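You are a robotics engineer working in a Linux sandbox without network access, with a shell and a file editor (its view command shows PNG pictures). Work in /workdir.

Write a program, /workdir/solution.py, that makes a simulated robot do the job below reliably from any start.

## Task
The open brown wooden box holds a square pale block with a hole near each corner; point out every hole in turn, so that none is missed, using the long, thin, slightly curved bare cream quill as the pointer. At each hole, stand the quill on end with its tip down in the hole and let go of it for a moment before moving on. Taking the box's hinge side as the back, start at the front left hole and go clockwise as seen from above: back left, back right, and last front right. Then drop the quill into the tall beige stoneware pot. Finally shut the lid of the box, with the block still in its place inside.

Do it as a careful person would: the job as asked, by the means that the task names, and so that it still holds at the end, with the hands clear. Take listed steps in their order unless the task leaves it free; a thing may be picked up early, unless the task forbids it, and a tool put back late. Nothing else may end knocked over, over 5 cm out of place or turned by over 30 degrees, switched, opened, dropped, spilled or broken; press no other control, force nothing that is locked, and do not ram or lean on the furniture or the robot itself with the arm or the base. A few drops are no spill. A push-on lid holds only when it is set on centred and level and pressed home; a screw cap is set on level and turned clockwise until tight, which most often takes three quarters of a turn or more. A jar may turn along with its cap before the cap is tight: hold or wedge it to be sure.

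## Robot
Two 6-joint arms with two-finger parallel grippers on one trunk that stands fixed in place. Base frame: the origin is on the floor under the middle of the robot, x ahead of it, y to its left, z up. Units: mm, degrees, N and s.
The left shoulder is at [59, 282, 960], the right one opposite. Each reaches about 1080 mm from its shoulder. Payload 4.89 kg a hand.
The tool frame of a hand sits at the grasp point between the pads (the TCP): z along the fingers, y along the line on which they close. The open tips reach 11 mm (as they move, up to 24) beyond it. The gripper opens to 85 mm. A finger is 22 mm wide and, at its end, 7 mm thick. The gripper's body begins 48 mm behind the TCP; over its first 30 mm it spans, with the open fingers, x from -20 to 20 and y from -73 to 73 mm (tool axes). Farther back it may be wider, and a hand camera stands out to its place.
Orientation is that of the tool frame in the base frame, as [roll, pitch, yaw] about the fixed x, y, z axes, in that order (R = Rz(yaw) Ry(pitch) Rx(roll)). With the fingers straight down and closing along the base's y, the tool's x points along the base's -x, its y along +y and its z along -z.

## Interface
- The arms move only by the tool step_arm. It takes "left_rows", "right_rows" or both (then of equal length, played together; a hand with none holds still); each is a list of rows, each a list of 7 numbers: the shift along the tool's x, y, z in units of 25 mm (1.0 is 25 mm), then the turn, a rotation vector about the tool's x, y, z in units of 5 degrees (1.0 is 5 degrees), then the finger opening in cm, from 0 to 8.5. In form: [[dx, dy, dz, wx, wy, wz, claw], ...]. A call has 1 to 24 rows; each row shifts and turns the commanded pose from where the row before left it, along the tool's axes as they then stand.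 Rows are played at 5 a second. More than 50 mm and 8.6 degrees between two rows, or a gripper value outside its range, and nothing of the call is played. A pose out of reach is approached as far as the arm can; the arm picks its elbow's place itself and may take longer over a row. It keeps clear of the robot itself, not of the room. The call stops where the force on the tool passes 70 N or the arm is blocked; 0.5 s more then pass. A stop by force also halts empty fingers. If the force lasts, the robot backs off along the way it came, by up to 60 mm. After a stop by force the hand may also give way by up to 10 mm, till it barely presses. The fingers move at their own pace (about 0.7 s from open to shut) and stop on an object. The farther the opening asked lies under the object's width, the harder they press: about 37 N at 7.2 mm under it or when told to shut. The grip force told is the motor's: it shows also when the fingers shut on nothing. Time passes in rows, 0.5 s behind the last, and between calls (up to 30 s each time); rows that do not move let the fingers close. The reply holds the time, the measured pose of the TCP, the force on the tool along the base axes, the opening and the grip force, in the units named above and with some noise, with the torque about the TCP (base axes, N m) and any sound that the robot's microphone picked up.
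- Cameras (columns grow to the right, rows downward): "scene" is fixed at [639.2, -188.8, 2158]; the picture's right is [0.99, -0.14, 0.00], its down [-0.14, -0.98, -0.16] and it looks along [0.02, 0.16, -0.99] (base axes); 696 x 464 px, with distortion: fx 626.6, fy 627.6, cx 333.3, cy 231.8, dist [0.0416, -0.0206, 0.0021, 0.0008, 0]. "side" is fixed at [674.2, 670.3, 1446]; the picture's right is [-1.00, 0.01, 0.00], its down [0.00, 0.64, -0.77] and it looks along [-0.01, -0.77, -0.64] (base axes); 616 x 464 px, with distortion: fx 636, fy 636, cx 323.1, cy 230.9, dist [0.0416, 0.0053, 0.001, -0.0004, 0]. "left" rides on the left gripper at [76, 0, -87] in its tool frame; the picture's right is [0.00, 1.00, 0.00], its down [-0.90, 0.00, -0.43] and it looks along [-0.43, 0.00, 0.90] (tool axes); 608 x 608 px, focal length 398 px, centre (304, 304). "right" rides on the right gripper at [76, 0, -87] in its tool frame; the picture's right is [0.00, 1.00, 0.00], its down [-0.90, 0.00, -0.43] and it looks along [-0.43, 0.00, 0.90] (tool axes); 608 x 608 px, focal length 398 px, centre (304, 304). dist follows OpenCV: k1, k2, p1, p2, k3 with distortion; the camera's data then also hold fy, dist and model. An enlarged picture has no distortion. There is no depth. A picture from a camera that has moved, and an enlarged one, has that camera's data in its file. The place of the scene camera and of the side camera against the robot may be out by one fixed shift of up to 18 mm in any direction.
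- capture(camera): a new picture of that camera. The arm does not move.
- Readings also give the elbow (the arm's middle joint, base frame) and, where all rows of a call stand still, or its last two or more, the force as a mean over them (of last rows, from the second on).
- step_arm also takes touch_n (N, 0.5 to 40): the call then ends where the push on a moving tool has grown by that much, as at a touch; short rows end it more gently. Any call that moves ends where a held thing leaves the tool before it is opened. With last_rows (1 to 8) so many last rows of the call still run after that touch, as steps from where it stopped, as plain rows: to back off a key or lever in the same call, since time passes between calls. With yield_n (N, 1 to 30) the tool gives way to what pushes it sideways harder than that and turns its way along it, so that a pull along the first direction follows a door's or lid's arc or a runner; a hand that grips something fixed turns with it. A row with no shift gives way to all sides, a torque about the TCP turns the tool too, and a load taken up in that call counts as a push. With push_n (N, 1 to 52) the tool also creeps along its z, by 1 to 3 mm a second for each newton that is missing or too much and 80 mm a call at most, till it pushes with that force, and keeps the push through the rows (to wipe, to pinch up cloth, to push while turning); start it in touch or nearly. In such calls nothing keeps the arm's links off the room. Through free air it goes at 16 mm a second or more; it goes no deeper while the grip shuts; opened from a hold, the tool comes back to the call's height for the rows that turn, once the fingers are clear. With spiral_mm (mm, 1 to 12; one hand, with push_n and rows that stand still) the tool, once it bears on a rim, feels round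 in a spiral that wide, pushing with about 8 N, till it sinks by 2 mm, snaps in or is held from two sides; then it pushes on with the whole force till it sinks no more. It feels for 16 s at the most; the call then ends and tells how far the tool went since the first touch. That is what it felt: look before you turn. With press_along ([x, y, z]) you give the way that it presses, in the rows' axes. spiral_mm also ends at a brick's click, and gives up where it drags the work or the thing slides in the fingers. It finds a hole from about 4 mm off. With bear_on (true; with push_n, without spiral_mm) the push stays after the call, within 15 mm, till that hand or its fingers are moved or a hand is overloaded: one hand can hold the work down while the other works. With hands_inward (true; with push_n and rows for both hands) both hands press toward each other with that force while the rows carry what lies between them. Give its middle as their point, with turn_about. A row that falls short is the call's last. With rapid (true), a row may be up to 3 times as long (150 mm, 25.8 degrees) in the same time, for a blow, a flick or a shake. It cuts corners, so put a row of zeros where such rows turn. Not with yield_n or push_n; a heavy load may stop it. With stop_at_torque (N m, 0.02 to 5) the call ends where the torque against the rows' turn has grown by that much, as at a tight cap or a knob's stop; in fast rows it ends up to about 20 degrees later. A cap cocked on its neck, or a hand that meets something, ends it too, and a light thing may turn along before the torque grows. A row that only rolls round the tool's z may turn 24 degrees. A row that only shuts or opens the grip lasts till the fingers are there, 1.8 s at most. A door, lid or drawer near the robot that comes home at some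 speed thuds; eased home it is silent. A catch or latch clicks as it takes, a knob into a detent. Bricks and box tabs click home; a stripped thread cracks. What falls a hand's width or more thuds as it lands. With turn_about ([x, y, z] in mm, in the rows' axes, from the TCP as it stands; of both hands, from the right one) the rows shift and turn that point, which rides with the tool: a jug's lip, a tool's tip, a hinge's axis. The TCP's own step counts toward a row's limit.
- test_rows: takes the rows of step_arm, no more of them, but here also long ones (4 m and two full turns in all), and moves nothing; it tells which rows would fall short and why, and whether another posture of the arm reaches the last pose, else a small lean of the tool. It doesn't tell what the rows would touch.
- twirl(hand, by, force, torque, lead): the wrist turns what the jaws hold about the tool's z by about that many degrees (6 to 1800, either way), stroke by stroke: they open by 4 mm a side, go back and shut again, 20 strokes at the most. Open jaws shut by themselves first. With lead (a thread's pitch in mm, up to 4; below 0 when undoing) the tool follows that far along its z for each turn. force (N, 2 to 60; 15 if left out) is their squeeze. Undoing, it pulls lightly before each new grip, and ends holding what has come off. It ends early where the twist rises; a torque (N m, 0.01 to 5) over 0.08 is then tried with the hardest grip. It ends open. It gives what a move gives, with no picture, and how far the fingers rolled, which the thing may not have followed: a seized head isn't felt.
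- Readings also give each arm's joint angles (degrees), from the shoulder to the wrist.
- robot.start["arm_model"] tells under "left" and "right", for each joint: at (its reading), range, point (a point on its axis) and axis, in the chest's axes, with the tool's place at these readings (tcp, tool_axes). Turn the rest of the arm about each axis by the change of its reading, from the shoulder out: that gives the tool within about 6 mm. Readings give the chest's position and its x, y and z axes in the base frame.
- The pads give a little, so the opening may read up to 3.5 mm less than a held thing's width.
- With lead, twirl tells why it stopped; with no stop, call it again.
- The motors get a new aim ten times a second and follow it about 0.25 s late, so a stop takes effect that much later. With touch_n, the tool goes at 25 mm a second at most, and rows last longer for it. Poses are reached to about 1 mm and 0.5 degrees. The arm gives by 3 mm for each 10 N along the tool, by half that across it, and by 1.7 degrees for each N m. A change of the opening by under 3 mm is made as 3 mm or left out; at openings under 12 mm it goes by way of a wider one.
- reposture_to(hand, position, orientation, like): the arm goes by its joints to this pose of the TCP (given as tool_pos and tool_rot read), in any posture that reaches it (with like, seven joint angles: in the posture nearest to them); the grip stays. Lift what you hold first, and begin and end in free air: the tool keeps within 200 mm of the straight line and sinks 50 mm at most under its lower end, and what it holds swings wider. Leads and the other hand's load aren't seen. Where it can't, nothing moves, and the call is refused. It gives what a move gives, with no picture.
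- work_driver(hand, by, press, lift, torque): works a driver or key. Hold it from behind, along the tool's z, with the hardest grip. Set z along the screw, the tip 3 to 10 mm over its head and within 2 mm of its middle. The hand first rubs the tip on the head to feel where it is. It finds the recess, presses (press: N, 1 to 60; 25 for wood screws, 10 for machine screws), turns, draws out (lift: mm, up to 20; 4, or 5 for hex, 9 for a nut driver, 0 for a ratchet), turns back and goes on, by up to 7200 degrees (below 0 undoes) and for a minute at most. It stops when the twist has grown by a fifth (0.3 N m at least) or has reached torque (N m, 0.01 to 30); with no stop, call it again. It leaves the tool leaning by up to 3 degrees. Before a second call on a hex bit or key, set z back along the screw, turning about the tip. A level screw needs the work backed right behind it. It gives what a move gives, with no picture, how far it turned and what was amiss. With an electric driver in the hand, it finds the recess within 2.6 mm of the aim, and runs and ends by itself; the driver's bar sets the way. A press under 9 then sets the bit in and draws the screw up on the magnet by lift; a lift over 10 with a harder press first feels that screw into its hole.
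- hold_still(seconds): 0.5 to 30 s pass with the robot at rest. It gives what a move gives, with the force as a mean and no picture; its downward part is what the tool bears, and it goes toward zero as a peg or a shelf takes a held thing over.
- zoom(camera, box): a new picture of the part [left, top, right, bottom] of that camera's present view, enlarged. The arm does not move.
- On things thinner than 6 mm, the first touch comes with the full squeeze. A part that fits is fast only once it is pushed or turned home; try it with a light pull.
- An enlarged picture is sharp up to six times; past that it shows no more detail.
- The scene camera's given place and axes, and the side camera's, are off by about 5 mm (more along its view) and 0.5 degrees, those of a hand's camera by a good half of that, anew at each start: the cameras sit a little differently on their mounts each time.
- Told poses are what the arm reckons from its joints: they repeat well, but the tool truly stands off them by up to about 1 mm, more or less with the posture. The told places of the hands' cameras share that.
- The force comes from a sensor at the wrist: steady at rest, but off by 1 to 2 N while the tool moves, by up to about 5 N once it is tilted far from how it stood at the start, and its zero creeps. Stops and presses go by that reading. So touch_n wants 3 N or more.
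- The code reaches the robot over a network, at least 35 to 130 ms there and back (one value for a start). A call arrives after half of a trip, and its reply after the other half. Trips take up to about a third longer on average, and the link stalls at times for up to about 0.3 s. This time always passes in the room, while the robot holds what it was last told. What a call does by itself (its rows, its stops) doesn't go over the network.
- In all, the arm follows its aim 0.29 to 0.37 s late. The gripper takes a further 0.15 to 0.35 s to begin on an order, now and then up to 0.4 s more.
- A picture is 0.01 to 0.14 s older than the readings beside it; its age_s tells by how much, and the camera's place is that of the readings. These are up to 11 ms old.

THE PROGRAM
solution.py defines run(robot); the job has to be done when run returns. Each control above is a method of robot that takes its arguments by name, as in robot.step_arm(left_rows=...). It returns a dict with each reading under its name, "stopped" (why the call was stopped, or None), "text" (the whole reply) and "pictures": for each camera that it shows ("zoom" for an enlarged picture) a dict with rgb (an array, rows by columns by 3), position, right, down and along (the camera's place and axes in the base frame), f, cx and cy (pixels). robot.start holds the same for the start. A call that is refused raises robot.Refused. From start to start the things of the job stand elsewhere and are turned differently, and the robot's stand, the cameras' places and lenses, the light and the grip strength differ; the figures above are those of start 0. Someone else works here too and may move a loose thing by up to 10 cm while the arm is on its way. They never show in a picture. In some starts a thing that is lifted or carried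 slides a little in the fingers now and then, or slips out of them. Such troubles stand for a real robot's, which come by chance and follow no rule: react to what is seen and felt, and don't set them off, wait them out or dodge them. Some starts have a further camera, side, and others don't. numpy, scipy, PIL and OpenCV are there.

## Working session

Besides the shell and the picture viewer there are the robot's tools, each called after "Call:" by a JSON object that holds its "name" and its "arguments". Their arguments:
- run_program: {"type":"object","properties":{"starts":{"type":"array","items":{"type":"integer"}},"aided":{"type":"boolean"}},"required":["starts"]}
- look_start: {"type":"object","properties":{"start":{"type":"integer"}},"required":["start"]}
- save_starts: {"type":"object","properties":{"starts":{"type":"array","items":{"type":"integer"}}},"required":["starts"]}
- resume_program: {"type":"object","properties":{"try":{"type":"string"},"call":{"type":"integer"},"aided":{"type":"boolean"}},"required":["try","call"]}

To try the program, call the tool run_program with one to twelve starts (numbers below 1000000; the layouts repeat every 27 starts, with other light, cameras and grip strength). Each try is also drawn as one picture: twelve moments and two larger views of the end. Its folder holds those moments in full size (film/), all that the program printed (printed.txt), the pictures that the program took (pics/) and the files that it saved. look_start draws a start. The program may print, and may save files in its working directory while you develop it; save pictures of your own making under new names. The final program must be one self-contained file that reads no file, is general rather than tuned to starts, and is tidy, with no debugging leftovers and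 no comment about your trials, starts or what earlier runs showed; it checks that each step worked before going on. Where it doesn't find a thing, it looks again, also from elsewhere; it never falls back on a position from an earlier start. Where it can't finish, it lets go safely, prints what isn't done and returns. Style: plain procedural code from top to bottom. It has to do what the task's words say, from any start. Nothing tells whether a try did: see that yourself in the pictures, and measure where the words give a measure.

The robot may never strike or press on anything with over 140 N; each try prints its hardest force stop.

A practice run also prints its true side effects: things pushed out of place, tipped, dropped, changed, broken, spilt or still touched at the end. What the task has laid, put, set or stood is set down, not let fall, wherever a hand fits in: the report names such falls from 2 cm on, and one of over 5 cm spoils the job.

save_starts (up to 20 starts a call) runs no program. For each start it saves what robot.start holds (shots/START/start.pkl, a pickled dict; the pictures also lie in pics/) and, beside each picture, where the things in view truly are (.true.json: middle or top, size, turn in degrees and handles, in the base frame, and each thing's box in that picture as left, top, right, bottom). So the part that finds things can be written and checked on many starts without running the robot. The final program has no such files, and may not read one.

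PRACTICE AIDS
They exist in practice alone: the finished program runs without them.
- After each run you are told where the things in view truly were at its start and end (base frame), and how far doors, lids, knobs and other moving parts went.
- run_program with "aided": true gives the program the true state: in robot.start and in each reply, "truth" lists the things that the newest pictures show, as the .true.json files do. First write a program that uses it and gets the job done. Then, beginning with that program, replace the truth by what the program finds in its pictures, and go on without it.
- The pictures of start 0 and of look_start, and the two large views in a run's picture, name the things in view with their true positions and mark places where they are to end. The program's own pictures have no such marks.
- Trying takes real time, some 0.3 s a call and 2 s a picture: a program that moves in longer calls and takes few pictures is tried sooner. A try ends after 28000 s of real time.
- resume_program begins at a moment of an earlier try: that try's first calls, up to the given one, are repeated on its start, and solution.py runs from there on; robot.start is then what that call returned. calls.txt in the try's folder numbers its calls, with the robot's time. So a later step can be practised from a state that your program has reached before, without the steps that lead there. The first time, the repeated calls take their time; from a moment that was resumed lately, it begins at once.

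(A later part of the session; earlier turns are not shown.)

View /workdir/runs/031_start50021/film.png

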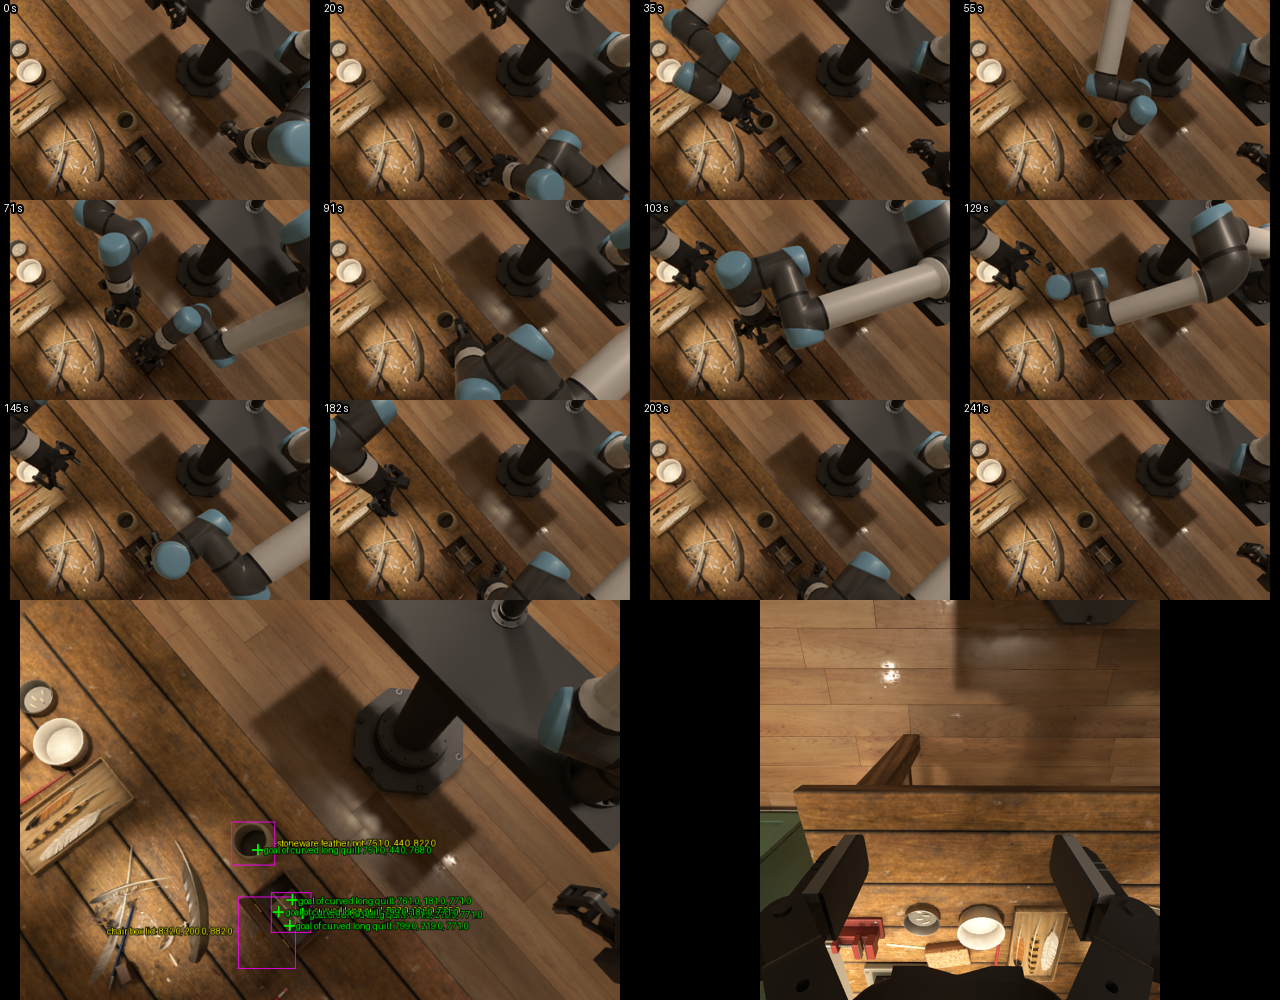

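```bash
cd /workdir && sed -n 1,560p solution.py
```

```text
"""Point out the block's four holes with the quill, drop the quill into the pot and shut the box.

One hand works while the other one watches with its camera. Lengths are in mm, angles in degrees.
"""
import itertools
from types import SimpleNamespace

import cv2
import numpy as np
from scipy import ndimage, optimize
from scipy.spatial.transform import Rotation

UP = np.array([0.0, 0.0, 1.0])
HANDS = ("left", "right")
OTHER = {"left": "right", "right": "left"}

# The things. Their own frames have x towards the hinge, y to the left and z up from the table.
BENCH_HEIGHT = 760.0
BOX_HALF, BOX_HEIGHT, BOX_WALL = np.array([45.0, 75.0]), 70.0, 6.0
HINGE, LID_LENGTH, LID_THICKNESS = np.array([47.0, 0.0, 71.0]), 98.0, 6.0
KNOB = np.array([-82.7, 0.0, 20.0])
BLOCK_HALF, BLOCK_TOP = 32.0, 23.2
HOLE_RADIUS, HOLE_DEPTH = 2.88, 12.0
HOLE_NAMES = ("front left", "back left", "back right", "front right")
HOLES = 19.0 * np.array([[-1, 1, 0], [1, 1, 0], [1, -1, 0], [-1, -1, 0]])
POT_RADIUS, POT_MOUTH, POT_HEIGHT = 42.0, 32.0, 125.0

# How far the clear part of the bench reaches before and behind the box's middle, and where the heap of feathers begins.
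FREE_STRIP, CLUTTER = np.array([-115.0, 70.0]), 170.0

# The quill's middle line: x runs from its tip to its cut end, y along its bow.
QUILL_LENGTH = 120.0
QUILL_X = [0, 1.5, 3, 10, 30, 51, 64, 80, 94, 108, 115, 120]
QUILL_BOW = [0, 0.1, 0.15, 0.5, 1.5, 2.6, 3.0, 2.8, 2.2, 1.4, 0.8, 0]
QUILL_RADIUS = [1.1, 1.6, 1.9, 2.0, 2.1, 2.05, 2.0, 1.85, 1.7, 1.55, 1.45, 1.15]

# The hand, in its tool frame.
FINGER_END, FINGER_HALF = 24.0, 11.0
LENS = np.array([76.0, 0.0, -87.0])
LENS_AXES = np.array([[0, -0.9021, -0.4315], [1, 0, 0], [0, -0.4315, 0.9021]])

# How the quill is held, how high over the block its tip is carried, and where it feels for a hole.
GRIP_STATION, GRIP_DEPTH, PICK_OPENING, GRIP_OPENING = 100.0, 13.0, 14.0, 28.0
SKIM, HOVER = 16.0, 106.0
ASIDES = 1.5 * np.array([[0, 0, 0], [0, -1, 0], [0, 1, 0], [-1, 0, 0], [1, 0, 0], [0, 0, 0], [0, -2, 0], [0, 2, 0]])

# Where the cameras go to look over the bench: hand, x, y, how far ahead it looks, roll.
LOOKOUTS = (("left", 780, 130, 0, 90), ("right", 780, -130, 0, -90), ("right", 780, -250, 0, 90),
            ("left", 780, 130, 0, -90), ("left", 720, 250, 120, 0), ("right", 720, -250, 120, 0),
            ("right", 640, -60, 60, 0), ("left", 640, 60, 60, 0))

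# What the program knows at the moment; begin() sets it up.
S = SimpleNamespace()


class Trouble(Exception):
    """A step didn't work."""


SLIPPED, MISSED = "the quill has left the fingers", "the fingers missed the quill"


# ---------------------------------------------------------------- geometry

def norm(v):
    return np.linalg.norm(v, axis=-1)


def unit(v):
    v = np.asarray(v, float)
    return v / norm(v)[..., None]


def turn(vector):
    return Rotation.from_rotvec(np.asarray(vector, float), degrees=True).as_matrix()


def turn_between(a, b):
    """Rotation vector from orientation a to orientation b, in a's axes."""
    return Rotation.from_matrix(a.T @ b).as_rotvec(degrees=True)


def axes(z, x):
    z = unit(z)
    x = unit(x - z * np.dot(x, z))
    return np.column_stack([x, np.cross(z, x), z])


def place(frame, points):
    return frame[0] + np.asarray(points, float) @ frame[1].T


def local(frame, points):
    return (np.asarray(points, float) - frame[0]) @ frame[1]


def compose(outer, inner):
    return place(outer, inner[0]), outer[1] @ inner[1]


def inverse(frame):
    return -frame[0] @ frame[1], frame[1].T


def shifted(frame, shift):
    return frame[0] + shift, frame[1]


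def quill_line(x):
    x = np.asarray(x, float)
    return np.stack([x, np.interp(x, QUILL_X, QUILL_BOW), 0 * x], -1)


def tangent(quill, station):
    """The quill's direction at the station, away from its tip."""
    return unit(np.diff(place(quill, quill_line([max(station - 8, 0), station + 8])), axis=0)[0])


def level(heading):
    return np.array([np.cos(np.radians(heading)), np.sin(np.radians(heading)), 0.0])


def heading_of(direction):
    return np.degrees(np.arctan2(direction[1], direction[0]))


def lid_frame(angle, box=None):
    """Origin on the hinge; the lid runs along -x and its outer face looks along z."""
    return compose(box or S.box, (HINGE, turn([0, angle, 0])))


# ---------------------------------------------------------------- kinematics

def read_arm(start, hand):
    model = start["arm_model"][hand]
    point, axis, tcp = (np.array(model[key], float) for key in ("point", "axis", "tcp"))
    wrist = point[5] + axis[5] * np.dot(tcp - point[5], axis[5])
    links = [norm(v - axis[1] * np.dot(v, axis[1]))
             for v in (point[3] - point[1], point[4] - point[3], wrist - point[4])]
    return SimpleNamespace(sign=np.sign(axis[0][2]), base=point[0] + start["chest position"],
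                           offset=np.dot(wrist - point[0], axis[1]), links=links, tool=norm(tcp - wrist),
                           limits=np.array(model["range"], float)[[0, 1, 3, 4, 5, 6]])


def skeleton(hand, joints):
    """The tool's pose, and the arm's side direction, elbow, forearm end and wrist."""
    arm, q = S.arms[hand], np.radians(joints)
    ahead = np.array([np.cos(q[0]), arm.sign * np.sin(q[0]), 0])
    side = np.array([-ahead[1], ahead[0], 0])
    pitches = np.array([q[1], q[1] + q[2], q[1] + q[2] - q[3] + np.pi / 2, q[1] + q[2] - q[3]])
    upper, fore, link, back = np.outer(np.sin(pitches), ahead) + np.outer(np.cos(pitches), UP)
    elbow = arm.base + arm.links[0] * upper
    end = elbow + arm.links[1] * fore
    wrist = end + arm.links[2] * link + arm.offset * side
    z = arm.sign * np.cos(q[4]) * side - np.sin(q[4]) * back
    across = -arm.sign * np.cos(q[4]) * back - np.sin(q[4]) * side
    cos, sin = np.cos(q[5]), arm.sign * np.sin(q[5])
    orientation = np.column_stack([-link * cos - across * sin, link * sin - across * cos, z])
    return (wrist + arm.tool * z, orientation), side, elbow, end, wrist


def solve_arm(hand, pose):
    """Joint angles for a pose of the tool, or None where it lies beyond easy reach."""
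    arm, (position, orientation) = S.arms[hand], pose
    z = orientation[:, 2]
    wrist = position - arm.tool * z - arm.base
    if norm(wrist[:2]) < 250:
        return None
    heading = np.arctan2(wrist[1], wrist[0]) - np.arcsin(arm.offset / norm(wrist[:2]))
    ahead = np.array([np.cos(heading), np.sin(heading), 0])
    side = np.array([-ahead[1], ahead[0], 0])
    pitch = np.arctan2(-z @ ahead, -z[2])
    link = np.cos(pitch) * ahead - np.sin(pitch) * UP
    end = wrist - arm.links[2] * link
    a, b = arm.links[:2]
    cos = ((end @ ahead) ** 2 + end[2] ** 2 - a * a - b * b) / (2 * a * b)
    if abs(cos) > 1:
        return None
    elbow = np.arccos(cos)
    shoulder = np.arctan2(end @ ahead, end[2]) - np.arctan2(b * np.sin(elbow), a + b * cos)
    roll = np.arctan2(link @ orientation[:, 1], -link @ orientation[:, 0])
    joints = np.degrees([arm.sign * heading, shoulder, elbow, shoulder + elbow - pitch,
                         np.arccos(np.clip(arm.sign * z @ side, -1, 1)), arm.sign * roll])
    inside = np.all(joints > arm.limits[:, 0] + 4) and np.all(joints < arm.limits[:, 1] - 4)
    return joints if inside and joints[2] > 10 and 15 < joints[4] < 165 else None


def pose_of(hand):
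    angles = S.reading[hand + "_tool_rot"]
    return np.array(S.reading[hand + "_tool_pos"], float), Rotation.from_euler("xyz", angles, degrees=True).as_matrix()


def joints_of(hand):
    return np.array(S.reading[hand + "_joint angles"], float)[[0, 1, 3, 4, 5, 6]]


# ---------------------------------------------------------------- clearance

def hand_balls(opening):
    """Balls (x, y, z, radius) in the tool frame that cover the fingers, the camera and the wrist."""
    end = FINGER_END - 13 * (opening / 85) ** 3
    pad, knuckle = opening / 2 + 4, 52 + 0.13 * opening
    finger = [[x, pad, end - z, 6] for x in (-6, 6) for z in (5, 15, 25)]
    finger += [[0, pad + 8, end - 38, 15], [0, (pad + 8 + knuckle) / 2, end - 58, 17], [0, knuckle, end - 82, 16],
               [0, 22, -70, 26]]
    finger = np.array(finger, float)
    body = [[0, 0, -z, 42] for z in (105, 135, 165, 195)] + [[0, 0, -242, 52], [0, 0, -270, 46]]
    return np.vstack([finger, finger * [1, -1, 1, 1], body, [[-46, 0, -95, 34], [55, 0, -112, 20], [84, 0, -99, 32]]])


def arm_balls(hand, joints, opening):
    pose, side, elbow, end, wrist = skeleton(hand, joints)
    arm = S.arms[hand]
    balls = hand_balls(opening)
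    balls[:, :3] = place(pose, balls[:, :3])
    inward = side * arm.offset
    for a, b, count, radius in ((wrist, end + inward, 3, 48), (end + 1.1 * inward, end - 0.1 * inward, 4, 54),
                                (end, elbow, 8, 52), (elbow + inward, arm.base + inward, 6, 70)):
        balls = np.vstack([balls, np.column_stack([np.linspace(a, b, count), np.full(count, radius)])])
    return balls, pose


def quill_balls(quill):
    return np.column_stack([place(quill, quill_line(np.linspace(0, QUILL_LENGTH, 13))), np.full(13, 3.0)])


def slab_distance(frame, low, high, points):
    inside = local(frame, points)
    gap = np.maximum(np.array(low) - inside, inside - np.array(high))
    return norm(np.maximum(gap, 0)) + np.minimum(gap.max(1), 0)


def room_distance(points):
    """Distance of points from the box, its lid, the block and the pot."""
    distance = np.full(len(points), 500.0)
    if S.box is not None:
        inside = local(S.box, points)
        wall = np.abs((np.abs(inside[:, :2]) - BOX_HALF + BOX_WALL / 2).max(1)) - BOX_WALL / 2
        gap = np.column_stack([wall, inside[:, 2] - BOX_HEIGHT])
        distance = norm(np.maximum(gap, 0)) + np.minimum(gap.max(1), 0)
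        lid, half = lid_frame(S.lid), BOX_HALF[1]
        distance = np.minimum(distance, slab_distance(lid, [-LID_LENGTH, -half, 0], [0, half, LID_THICKNESS], points))
        distance = np.minimum(distance, slab_distance(lid, [-90, -8, 0], [-74, 8, 22], points))
        distance = np.minimum(distance, slab_distance(S.box, [*-BOX_HALF, 0], [*BOX_HALF, BOX_WALL], points))
        distance = np.minimum(distance, slab_distance(S.block, [-BLOCK_HALF] * 2 + [-20], [BLOCK_HALF] * 2 + [0], points))
    if S.pot is not None:
        radius = norm(points[:, :2] - S.pot[:2])
        gap = np.column_stack([np.maximum(radius - POT_RADIUS, POT_MOUTH - radius), points[:, 2] - S.pot[2]])
        distance = np.minimum(distance, norm(np.maximum(gap, 0)) + np.minimum(gap.max(1), 0))
    return distance


def ball_gap(a, b):
    return (norm(a[:, None, :3] - b[None, :, :3]) - a[:, None, 3] - b[None, :, 3]).min()


def other_balls(hand):
    return arm_balls(OTHER[hand], joints_of(OTHER[hand]), S.opening[OTHER[hand]])[0]


def clearances(hand, joints, opening, others):
    """Free room towards the table, the things on it, the other arm and a standing quill."""
    balls, pose = arm_balls(hand, joints, opening)
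    standing = 500.0 if S.standing is None else ball_gap(balls, quill_balls(S.standing))
    if S.holder == hand:
        balls = np.vstack([balls, quill_balls(compose(pose, S.grasp))])
    return np.array([(balls[:, 2] - balls[:, 3]).min() - S.table, (room_distance(balls[:, :3]) - balls[:, 3]).min(),
                     ball_gap(balls, others) if others is not None else 500.0, standing])


def is_free(hand, pose, opening, least, others=None):
    """Whether the pose is in reach and leaves at least these four clearances."""
    joints = solve_arm(hand, pose)
    return joints is not None and bool(np.all(clearances(hand, joints, opening, others) >= least))


# ---------------------------------------------------------------- moving

def play(hand, poses, rest=1, **options):
    """Send the hand through the poses. With touch_n it ends at a touch, and tells so; any other stop is trouble."""
    rows, last = [], pose_of(hand)
    claw = S.opening[hand] / 10
    for pose in poses:
        shift, spin = local(last, pose[0]) / 25, turn_between(last[1], pose[1]) / 5
        rows.append([*shift.tolist(), *spin.tolist(), claw])
        last = pose
    rows += [[0.0] * 6 + [claw]] * rest
    force = np.array(S.reading[hand + "_force"])
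    for first in range(0, len(rows), 24):
        try:
            S.reading = S.robot.step_arm(**{hand + "_rows": rows[first:first + 24]}, **options)
        except S.robot.Refused as refusal:
            raise Trouble("a move was refused (%s)" % refusal)
        stopped = S.reading["stopped"]
        if S.holder == hand and not holds(hand):
            raise Trouble(SLIPPED)
        if stopped and "as much as was asked" in stopped:
            return True
        if stopped or "out of reach" in S.reading["text"]:
            raise Trouble(stopped or "a pose is out of reach")
        if norm(S.reading[hand + "_force"] - force) > options.get("touch_n", np.inf):
            return True
    return False


def holds(hand):
    """Whether the fingers press on something as thin as the quill."""
    return S.reading[hand + "_grasp_force"] > 6 and 1.2 < S.reading[hand + "_gripper_width"] < 6


def line(a, b, step=30.0):
    spin = turn_between(a[1], b[1])
    count = int(max(norm(b[0] - a[0]) / step, norm(spin) / min(6, step / 2))) + 1
    return [(a[0] + (b[0] - a[0]) * t, a[1] @ turn(spin * t)) for t in np.arange(1, count + 1) / count]


def glide(hand, pose, step=30.0, **options):
    return play(hand, line(pose_of(hand), pose, step), **options)


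def set_fingers(hand, opening):
    """Move the fingers, and wait till they are there or press on something."""
    if S.opening[hand] != opening:
        S.opening[hand] = float(opening)
        for _ in range(5):
            before = S.reading[hand + "_gripper_width"]
            play(hand, [], rest=4)
            width = S.reading[hand + "_gripper_width"]
            pressing = abs(width - before) < 0.6 and S.reading[hand + "_grasp_force"] > 2
            if pressing or opening > 12 and abs(width - opening) < 1.5:
                break


def swing(hand, a, b):
    """Poses from a to b: the point goes straight where it can, the turn follows the joints."""
    qa, qb = solve_arm(hand, a), solve_arm(hand, b)
    qa = joints_of(hand) if qa is None else qa
    if qb is None:
        return None
    count = int(max(norm(b[0] - a[0]) / 28, np.abs(qb - qa).max() / 6)) + 1
    while True:
        times = np.arange(count + 1) / count
        joints = [qa + (qb - qa) * t for t in times]
        poses = [skeleton(hand, q)[0] for q in joints]
        direct = [(a[0] + (b[0] - a[0]) * t, pose[1]) for t, pose in zip(times, poses)]
        solved = [solve_arm(hand, pose) for pose in direct[1:]]
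        if all(q is not None for q in solved) and np.abs(np.diff([qa] + solved, axis=0)).max() < 12:
            poses, joints = direct, [qa] + solved
        if all(norm(u[0] - v[0]) < 36 and norm(turn_between(u[1], v[1])) < 7 for u, v in zip(poses, poses[1:])):
            return list(zip(poses[1:], joints[1:]))
        count += 1 + count // 5


def raised(hand, pose, height):
    """The pose lifted, and drawn towards the shoulder as far as the reach asks."""
    home = unit((S.arms[hand].base - pose[0]) * [1, 1, 0])
    for back in range(0, 200, 20):
        candidate = shifted(pose, height * UP + back * home)
        if solve_arm(hand, candidate) is not None:
            return candidate
    return pose


def route(hand, goal, by_home=False):
    """A free way to the goal, with more room to spare the farther it is from both ends; or None."""
    start, joints = pose_of(hand), solve_arm(hand, goal)
    if joints is None:
        return None
    others, opening = other_balls(hand), S.opening[hand]
    ends = [(pose[0], clearances(hand, q, opening, others)) for pose, q in ((start, joints_of(hand)), (goal, joints))]
    for first, last in ((0, 0), (0, 50), (50, 0), (50, 50), (0, 120), (120, 0), (120, 120), (190, 190)):
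        stops = [start, raised(hand, start, first)][:1 + bool(first)] + [S.home[hand]] * by_home
        stops += [raised(hand, goal, last)] * bool(last) + [goal]
        legs = [swing(hand, a, b) for a, b in zip(stops, stops[1:])]
        if any(leg is None for leg in legs):
            continue
        path = [step for leg in legs for step in leg]
        for pose, q in path:
            need = np.array([55.0, 25.0, 25.0, 25.0])
            for position, room in ends:
                gone = np.array([norm(pose[0] - position)] + [norm((pose[0] - position)[:2])] * 3)
                need = np.minimum(need, np.minimum(room - 2, [55, 10, 15, 15]) + 0.2 * np.maximum(gone - 15, 0))
            if np.any(clearances(hand, q, opening, others) < need):
                break
        else:
            return [pose for pose, _ in path]
    return None


def travel(hand, goal):
    """Go to the goal by a free way. Where the arms are in each other's way, empty hands go home first."""
    joints = solve_arm(hand, goal)
    if joints is None:
        raise Trouble("a pose is out of reach")
    for mover in (OTHER[hand], hand, OTHER[hand], None):
        if clearances(hand, joints, S.opening[hand], other_balls(hand))[2] > (12 if mover else 3):
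            path = route(hand, goal) or (route(hand, goal, True) if mover is None or hand != S.holder else None)
            if path is not None:
                play(hand, path)
                return
        if mover not in (None, S.holder) and norm(pose_of(mover)[0] - S.home[mover][0]) > 20:
            play(mover, route(mover, S.home[mover]) or [])
    raise Trouble("no free way for the %s hand" % hand)


# ---------------------------------------------------------------- cameras

def view_of(picture, camera):
    if camera in HANDS:
        told = compose(pose_of(camera), (LENS, LENS_AXES))
    else:
        told = np.array(picture["position"], float), axes(picture["along"], np.array(picture["right"], float))
    dist = picture.get("dist")
    arms = np.vstack([arm_balls(hand, joints_of(hand), S.opening[hand])[0] for hand in HANDS])
    return SimpleNamespace(rgb=np.asarray(picture["rgb"]), camera=camera, told=told, arms=arms,
                           dist=None if dist is None else np.array(dist),
                           focal=np.array([picture["f"], picture.get("fy") or picture["f"]]),
                           centre=np.array([picture["cx"], picture["cy"]]))


def lens_frame(view, mount=None):
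    """The camera's pose with the error of its mount taken out."""
    mount = S.mount[view.camera] if mount is None else mount
    return compose(view.told, (mount[:3], turn(mount[3:])))


def project(view, points, frame=None):
    seen = local(frame or lens_frame(view), points)
    flat = seen[..., :2] / np.maximum(seen[..., 2:], 1)
    if view.dist is not None:
        k1, k2, p1, p2, k3 = view.dist
        x, y = np.clip(flat[..., 0], -1.2, 1.2), np.clip(flat[..., 1], -1.2, 1.2)
        r = x * x + y * y
        gain = 1 + r * (k1 + r * (k2 + r * k3))
        flat = np.stack([x * gain + 2 * p1 * x * y + p2 * (r + 2 * x * x),
                         y * gain + 2 * p2 * x * y + p1 * (r + 2 * y * y)], -1)
    return flat * view.focal + view.centre - 0.5


def sample(image, pixels):
    pixels = pixels.astype(np.float32)
    return cv2.remap(image, pixels[..., 0], pixels[..., 1], cv2.INTER_LINEAR, borderValue=(np.nan,) * 4)


def smoothed(view, point, grain):
    """The picture with details finer than the grain (mm at that point) blurred away."""
    sigma = grain * view.focal[0] / norm(point - view.told[0])
    return cv2.GaussianBlur(view.rgb.astype(np.float32), (0, 0), max(sigma, 0.3))


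def paleness(image):
    """High on cream, low on brown wood, and nearly blind to the wood's grain."""
    shade = np.log(image + 6)
    return shade[..., 1] - 0.8 * shade[..., 0]


def top_view(view, frame, half, step):
    """The picture redrawn on the frame's plane, with rows along its x, and the place of each pixel."""
    x, y = (np.arange(-h, h + step / 2, step) for h in half)
    grid = place(frame, np.stack(np.meshgrid(x, y, [0.0], indexing="ij"), -1)[:, :, 0])
    return sample(smoothed(view, frame[0], 0.45 * step), project(view, grid)), grid


def footprint(view, height):
    """The middle and half size of the part of the bench that the view shows at the height."""
    x, y = np.meshgrid(np.arange(450, 1101, 25.0), np.arange(-700, 701, 25.0))
    points = np.column_stack([x.ravel(), y.ravel(), np.full(x.size, height)])
    pixels = project(view, points)
    points = points[np.all((pixels > 0) & (pixels < view.rgb.shape[1::-1]), 1)]
    if len(points) == 0:
        return (np.array([750.0, 0, height]), np.eye(3)), np.array([100.0, 100.0])
    return ((points.min(0) + points.max(0)) / 2, np.eye(3)), np.ptp(points, axis=0)[:2] / 2 + 25


def moved(image, shift):
    """At each pixel, the value found the given rows and columns farther on."""
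    matrix = np.float32([[1, 0, shift[1]], [0, 1, shift[0]]])
    return cv2.warpAffine(image, matrix, image.shape[1::-1], flags=cv2.WARP_INVERSE_MAP | cv2.INTER_LINEAR,
                          borderMode=cv2.BORDER_REPLICATE)


def compass(count):
    angles = np.arange(count) * 2 * np.pi / count
    return np.column_stack([np.cos(angles), np.sin(angles)])


def peaks(score, count, apart, least):
    score, found = np.nan_to_num(score, nan=-9.0), []
    while len(found) < count and score.max() > least:
        i, j = np.unravel_index(score.argmax(), score.shape)
        found.append((i, j))
        score[max(i - apart, 0):i + apart + 1, max(j - apart, 0):j + apart + 1] = -9
    return found


def look(camera):
    S.views[camera] = view_of(S.robot.capture(camera=camera)["pictures"][camera], camera)
    return S.views[camera]


def look_closely(camera, points, margin):
    """An enlarged picture of the points, with a margin in mm around them."""
    whole = S.views[camera]
    if camera in HANDS:
        whole = SimpleNamespace(**{**vars(whole), "told": compose(pose_of(camera), (LENS, LENS_AXES))})
    points = np.atleast_2d(points)
    pixels = project(whole, points)
    border = margin * whole.focal[0] / norm(points - whole.told[0]).min()
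    size = np.array(whole.rgb.shape[1::-1], float)
    share = np.clip(((np.ptp(pixels, axis=0) + 2 * border) / size).max(), 1 / 6, 1)
    if share > 0.9:
        return look(camera)
    corner = np.clip((pixels.min(0) + pixels.max(0) - share * size) / 2, 0, size * (1 - share))
    box = [int(v) for v in (*corner, *(corner + share * size))]
    return view_of(S.robot.zoom(camera=camera, box=box)["pictures"]["zoom"], camera)


def viewing_pose(hand, eye, target, roll=0.0, others=None):
    """A free pose with the camera at the eye and the target in its picture, rolled about as asked; else None.

    With no roll the camera is on the robot's side of the fingers; 90 puts it on the arm's outer side.
    """
    arm = S.arms[hand]
    inward = unit((arm.base - eye) * [1, 1, 0])
    for more, lean in sorted(itertools.product(range(-165, 181, 15), (0, 12, 24)), key=lambda c: abs(c[0]) + 2 * c[1]):
        aimed = axes(target - eye, -turn(arm.sign * (roll + more) * UP) @ inward)[:, [1, 0, 2]] * [-1, 1, 1]
        aimed = turn(lean * np.cross(UP, inward)) @ aimed
        pose = compose((eye, aimed), inverse((LENS, LENS_AXES)))
        seen = local((eye, aimed), target)
        if seen[1] < 0.06 * seen[2] and is_free(hand, pose, S.opening[hand], (60, 30, 25, 30), others):
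            return pose
    return None


def begin(robot):
    """Read the arms' model and the first pictures; nothing is known yet of where the things are."""
    vars(S).clear()
    start = robot.start
    S.robot, S.reading = robot, start
    S.arms = {hand: read_arm(start, hand) for hand in HANDS}
    S.opening = {hand: 85.0 for hand in HANDS}
    S.home = {hand: (S.arms[hand].base + [410, -60 * S.arms[hand].sign, 170], turn([0, 180, 0])) for hand in HANDS}
    S.views = {camera: view_of(picture, camera) for camera, picture in start["pictures"].items()}
    S.mount = {camera: np.zeros(6) for camera in S.views}
    S.sightings = []                                # holes as the hand cameras have seen them
    S.table, S.lid = BENCH_HEIGHT, 92.0             # first guesses, till they are measured
    S.box = S.block = S.pot = None                  # frames of the box and the block's top; the middle of the pot's mouth
    S.holder, S.grasp = None, None                  # the hand that holds the quill, and the quill's pose in it
    S.standing = S.hole = None                      # the standing quill's pose, and its hole
    S.worker = "left"                               # the hand that was last at the standing quill
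    S.lost, S.misses = None, 0                      # where the quill was when it got away; grips missed in a row
    S.doubtful = S.unsure = False                   # whether the held, or the standing, quill has to be measured anew
    S.bias = {hand: np.zeros(3) for hand in HANDS}  # how far off their seen places the holes have been felt


# ---------------------------------------------------------------- the block and its holes

def round_openings(view, frame, half, radius, step):
    """Centres of the dark round openings of that radius in the frame's plane, the clearest first."""
    image, grid = top_view(view, frame, half, step)
```

```bash
cd /workdir && cat dev/p5_pick.py
```

```text
# ---------------------------------------------------------------- taking the quill

def held_quill():
    return compose(pose_of(S.holder), S.grasp)


def upright_pose(grasp, tip, heading):
    """The tool's pose that holds the quill on end with its tip at the point, the fingers pointing at the heading."""
    orientation = axes(UP, level(heading)) @ axes(tangent(grasp, 20), UP).T
    return tip - orientation @ grasp[0], orientation


def hole_heading(hand, grasp, number):
    """The heading at which the hand can best stand the quill in the hole, or None."""
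    hole, best = place(S.block, HOLES[number]), (3.0, None)
    straight = heading_of(S.box[1][:, 0])
    for heading in straight + np.arange(-60, 61, 5):
        joints = [solve_arm(hand, upright_pose(grasp, hole + height * UP, heading)) for height in (-HOLE_DEPTH, HOVER)]
        if all(q is not None for q in joints):
            balls = arm_balls(hand, joints[0], GRIP_OPENING)[0]
            room = min((room_distance(balls[:, :3]) - balls[:, 3]).min(), (balls[:, 2] - balls[:, 3]).min() - S.table - 15)
            merit = min(room, 12) + 0.1 * min(joints[0][2], joints[1][2], 45) - 0.03 * abs(heading - straight)
            if room > 2 and merit > best[0]:
                best = merit, heading
    return best[1]


def pot_entry(hand, grasp):
    """The heading at which the hand gets the upright quill deepest into the pot, and the tip's place then; or None."""
    straight = heading_of(S.pot - S.arms[hand].base)
    for height, heading in itertools.product(range(12, 75, 4), straight + np.array([0, 20, -20, 40, -40, 60, -60, 80, -80])):
        tip = np.array([*S.pot[:2], S.table + height])
        poses = [upright_pose(grasp, tip + rise * UP, heading) for rise in (0, 50, POT_HEIGHT + 35 - height)]
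        if all(is_free(hand, pose, PICK_OPENING, (40, 7, 0, -99)) for pose in poses):
            return heading, tip
    return None


def suits(hand, grasp, goal):
    """Whether the hand, so holding the quill, can take it to the goal: a hole's number or "pot"."""
    if grasp[0][0] < 55:
        return False
    return (pot_entry(hand, grasp) if goal == "pot" else hole_heading(hand, grasp, goal)) is not None


def lying_pose(quill, station, lean, swerve):
    """The tool's pose that pinches the lying quill at the station, and the quill's pose in the fingers then.

    The fingers lean towards the tip; with a swerve near 180 the hand is turned round.
    """
    point = place(quill, quill_line(station)) * [1, 1, 0] + S.table * UP
    ahead = unit(turn(swerve * UP) @ -tangent(quill, station) * [1, 1, 0])
    orientation = axes(ahead * np.sin(np.radians(lean)) - UP * np.cos(np.radians(lean)), ahead)
    pose = point - orientation @ [-FINGER_HALF * np.sign(lean), 0, FINGER_END], orientation
    spin = turn(((swerve + 90) % 180 - 90) * UP)
    return pose, compose(inverse(pose), (point + spin @ (quill[0] - point), spin @ quill[1]))


def gets_down_to(hand, pose):
    resting = arm_balls(OTHER[hand], solve_arm(OTHER[hand], S.home[OTHER[hand]]), 85)[0]
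    return all(is_free(hand, shifted(pose, rise * UP), PICK_OPENING, (-5, 4, 15, -99), resting) for rise in (0, 80, 40))


def working_grip(quill, goal, swerves=(0, 6, -6, 12, -12)):
    """A hand and a grip near the cut end, leaning so that the fingers will slope down over the box's rim; or None."""
    hands = sorted(HANDS, key=lambda hand: norm(S.arms[hand].base - (S.pot if goal == "pot" else S.block[0])))
    for swerve, lean, hand in itertools.product(swerves, (20, 15, 26), hands):
        pose, grasp = lying_pose(quill, GRIP_STATION, lean, swerve)
        if gets_down_to(hand, pose) and suits(hand, grasp, goal):
            return hand, (GRIP_STATION, lean, swerve)
    return None


def any_grip(quill, stations=(60, 80, 40, 100, 20, 110, 10)):
    """A hand and a grip that will do to carry the quill to a handier place; or None."""
    leans = 0, 12, -12, 25, -25, 40, -40, 55
    for off, lean, station, about, hand in itertools.product((0, 12, -12, 24, -24), leans, stations, (0, 180), HANDS):
        if gets_down_to(hand, lying_pose(quill, station, lean, about + off)[0]):
            return hand, (station, lean, about + off)
    return None


def choose_grip(quill, goal):
    """After a miss another part of the quill is tried, since it may have sunk partly between two planks."""
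    other_parts = ((), (116, 110), (4, 10), (60, 70, 50))[S.misses % 4]
    choice = any_grip(quill, other_parts) or working_grip(quill, goal) or any_grip(quill)
    if choice is None:
        raise Trouble("no hand can get at the quill")
    return choice


def quill_in(view, frame, half):
    """The quill's pose if it lies on that part of the bench in the camera's present view; else None."""
    for guess in spot_quill(view, frame, half):
        quill = identify_quill(look_closely(view.camera, place(guess, quill_line([0, QUILL_LENGTH])), 22), guess)
        if quill is not None:
            return quill
    return None


def find_quill():
    """The pose of the quill, which lies on the bench unless it has fallen into the box or against something."""
    by_box = S.lost is None or norm((S.lost - S.block[0])[:2]) < 120
    middle = S.block[0] if by_box else np.array([*S.lost[:2], S.block[0][2]])
    in_box = S.lost is not None and np.all(np.abs(local(S.box, S.lost)[:2]) < BOX_HALF + 10)
    quill = find_fallen(middle) if in_box else None
    for count, view in enumerate(overviews(S.lost) if quill is None else ()):
        quill = quill_in(view, *footprint(view, S.table + 2))
        if quill is None and count == 2 and S.lost is not None and not in_box:
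            quill = find_fallen(middle)
        if quill is not None:
            break
    if quill is None:
        raise Trouble("the quill isn't found")
    return quill


def find_fallen(middle):
    views = []
    for hand, offset, roll in (("left", (-130, 50, 300), 0), ("left", (-40, 190, 300), 70),
                               ("right", (-10, -40, 340), -60), ("right", (-40, -190, 300), 70)):
        pose = viewing_pose(hand, middle + offset, middle + 30 * UP, roll)
        if pose is not None:
            set_fingers(hand, 85)
            travel(hand, pose)
            views.append(look_closely(hand, middle + 30 * UP, 125))
            follow_block(views[-1])
    DBG('search', *views)
    return fallen_in(views, middle)


def follow_quill(hand, quill, spread, with_end):
    """The lying quill measured anew from above it; None if it no longer lies there."""
    view = look_closely(hand, place(quill, quill_line([0, QUILL_LENGTH])), 14)
    quill, (seen,) = measure_quill([view], quill, (spread, 2, spread, 6), on_bench() + [(0, quill[0], quill[1][:, 0], 3)])
    DBG('lying', view, place(quill, [60, 1.5, 0]), heading_of(quill[1][:, 0]), seen.seen, seen.open, list(seen.ends))
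    return quill if seen.seen > max(0.8 * seen.open, 45) and (seen.ends or not with_end) else None


def approach_quill(quill, goal):
    """Bring a hand just above the lying quill, looking again on the way down since it may be moved."""
    for _ in range(4):
        hand, grip = choose_grip(quill, goal)
        DBG('grip', hand, grip)
        set_fingers(hand, PICK_OPENING)
        for height, spread in ((80, 6), (14, 3)):
            pose = lying_pose(quill, *grip)[0]
            travel(hand, shifted(pose, height * UP))
            last, quill = quill, follow_quill(hand, quill, spread, height > 50)
            if quill is None:
                break
        else:
            return hand, *lying_pose(quill, *grip)
        travel(hand, raised(hand, pose, 170))
        quill = quill_in(look(hand), (place(last, [60, 0, 0]), np.eye(3)), [190, 190])
        if quill is None:
            break
    raise Trouble("the quill is no longer where it was seen")


def touch_down(hand, pose):
    """Lower the finger tips till they rest on the bench."""
    glide(hand, shifted(pose, 5 * UP), step=10, rest=2)
    glide(hand, shifted(pose, -4 * UP), step=1, rest=0, touch_n=3)


def pinch(hand, grasp, way_back):
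    """Shut the fingers on the quill; if they miss it, draw them back."""
    opening = S.opening[hand]
    set_fingers(hand, 1)
    if not holds(hand):
        set_fingers(hand, opening)
        glide(hand, shifted(pose_of(hand), way_back), step=10, rest=3)
        S.misses += 1
        raise Trouble(MISSED)
    say(hand, 'pinched')
    S.holder, S.grasp, S.standing, S.lost, S.misses = hand, grasp, None, None, 0


def away_from_edge(hand, pose):
    """Poses that raise the quill and bring it in line with the box, where there is bench all round it."""
    off = S.box[0][0] - place(compose(pose, S.grasp), [60, 0, 0])[0]
    for share in (1, 0.6, 0.3, 0):
        inward = shifted(pose, share * (off - np.clip(off, -20, 60)) * level(0) + 10 * UP)
        way = line(pose, inward, 20) + line(inward, shifted(inward, 45 * UP), 20)
        if all(is_free(hand, step, 1, (5, 10, 15, -99), other_balls(hand)) for step in way):
            break
    return way


def pick_lying(quill, goal):
    hand, pose, grasp = approach_quill(quill, goal)
    touch_down(hand, pose)
    play(hand, [shifted(pose_of(hand), -1.2 * UP)], rest=0)
    pinch(hand, grasp, 60 * UP)
    clear = shifted(pose, 15 * UP)
    play(hand, line(pose_of(hand), clear, 5) + away_from_edge(hand, clear))


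def fallen_grip(quill):
    """The hand and pose with the most room to take the quill where it has come to rest."""
    best = 0.0, None
    for station, slant, roll, flip in itertools.product(range(8, 113, 8), range(30, 151, 15), range(0, 360, 20), (1, -1)):
        along = tangent(quill, station)
        inward = turn(roll * along) @ axes(along, np.array([0.1, 0, -1]))[:, 0]
        orientation = axes(inward * np.sin(np.radians(slant)) - along * np.cos(np.radians(slant)), -flip * along)
        if orientation[2, 2] > -0.25:
            continue
        pose = place(quill, quill_line(station)) - (FINGER_END - 4) * orientation[:, 2], orientation
        balls = hand_balls(PICK_OPENING)
        points = place(pose, balls[:, :3])
        room = (np.minimum(room_distance(points), points[:, 2] - S.table) - balls[:, 3]).min()
        merit = min(room + 3, 11) - 0.04 * abs(slant - 90) - 2 * (1 + orientation[2, 2]) - 0.02 * abs(station - 60)
        for hand in HANDS:
            if merit > best[0] and all(is_free(hand, shifted(pose, shift), PICK_OPENING, (-3, -3, 0, -99))
                                       for shift in (0, -20 * orientation[:, 2], -50 * orientation[:, 2], 90 * UP)):
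                best = merit, (hand, pose)
    if best[1] is None:
        raise Trouble("no hand can get at the fallen quill")
    DBG('fgrip', best[0], best[1][0], best[1][1][0] - S.block[0], best[1][1][1][:, 2], best[1][1][1][:, 0])
    return best[1]


def pick_fallen(quill):
    S.standing, S.lost = None, place(quill, [60, 0, 0])
    hand, pose = fallen_grip(quill)
    back, axis = -50 * pose[1][:, 2], quill[1][:, 0]
    set_fingers(hand, PICK_OPENING)
    try:
        S.standing = quill
        travel(hand, shifted(pose, back))
    finally:
        S.standing = None
    glide(hand, shifted(pose, back / 4), step=8, rest=2)
    glide(hand, shifted(pose, -back / 15), step=2, rest=0, touch_n=3)
    say(hand, 'reached', pose_of(hand)[0] - pose[0])
    pinch(hand, compose(inverse(pose_of(hand)), quill), back)
    tool = pose_of(hand)
    out = shifted(tool, 16 * (axis * np.sign(axis[2]) if abs(axis[2]) > 0.85 else UP))
    play(hand, line(tool, out, 4) + line(out, shifted(tool, 90 * UP), 12))


def laying_pose(middle, heading):
    """The tool's pose that holds the quill level over the point, with the finger tips on the bench."""
    orientation = axes(level(heading), UP) @ axes(S.grasp[1][:, 0], -UP).T
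    position = middle - orientation @ place(S.grasp, [60, 0, 0])
    position[2] = S.table - min(orientation[2] @ [x, 0, FINGER_END] for x in (-FINGER_HALF, FINGER_HALF))
    return position, orientation


def regrips(quills, goal):
    """Whether a working grip will take the quill in each of these poses, once it has been let go."""
    holder, S.holder = S.holder, None
    handy = all(working_grip(quill, goal, (0,)) for quill in quills)
    S.holder = holder
    return handy


def handy_place(hand, goal):
    """The tool's pose that lays the held quill on free bench between the things, where a working grip takes it."""
    near, far = S.box[0][0] + FREE_STRIP
    now = place(held_quill(), [60, 0, 0]) * [1, 1, 0] + (S.table + 2) * UP
    choices = itertools.product(range(-180, 181, 30), range(-300, 301, 30), range(-180, 180, 20))

    def effort(choice):
        x, y, spin = choice
        return np.hypot(x, y) + 0.5 * abs(spin) + 2 * max(abs(now[0] + x - S.box[0][0] + 30) - 45, 0)

    for x, y, spin in sorted(choices, key=effort):
        middle, heading = now + [x, y, 0], heading_of(held_quill()[1][:, 0]) + spin
        lying = [(middle + off * level(0) - 60 * level(heading + off), turn((heading + off) * UP)) for off in (0, 9, -9)]
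        points = quill_balls(lying[0])[:, :3]
        across_planks = abs(level(heading)[0]) > 0.3
        if across_planks and near < points[:, 0].min() and points[:, 0].max() < far and room_distance(points).min() > 30:
            pose = laying_pose(middle, heading)
            if gets_down_to(hand, pose) and (goal is None or regrips(lying, goal)):
                return pose
    raise Trouble("there is no free place to lay the quill")


def lay_down(goal):
    hand = S.holder
    pose = handy_place(hand, goal)
    travel(hand, shifted(pose, 50 * UP))
    touch_down(hand, pose)
    say(hand, 'laid', pose_of(hand)[0] - pose[0], place(held_quill(), [60, 0, 0]))
    S.holder = None
    set_fingers(hand, PICK_OPENING)
    glide(hand, shifted(pose, 60 * UP), step=15)


def rescue(quill, goal):
    """Take the quill from an awkward position and lay it on the bench."""
    pick_fallen(quill)
    lay_down(goal)


def standing_grips(quill, hands):
    """Ways (hand, pose, grasp) to take the standing quill near its top, with the fingers sloping down."""
    point, along = place(quill, quill_line(GRIP_STATION)), tangent(quill, GRIP_STATION)
    straight = heading_of(S.box[1][:, 0])
    for hand, slant, heading in itertools.product(hands, (50, 60, 70, 80), sorted(range(-60, 61, 10), key=abs)):
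        forward = axes(along, level(straight + heading))[:, 0]
        orientation = axes(forward * np.sin(np.radians(slant)) - along * np.cos(np.radians(slant)), -along)
        pose = point - GRIP_DEPTH * orientation[:, 2], orientation
        if all(is_free(hand, shifted(pose, shift), GRIP_OPENING, (15, 4, 0, -99))
               for shift in (0, -40 * orientation[:, 2], HOVER * UP)):
            yield hand, pose, compose(inverse(pose), quill)
```

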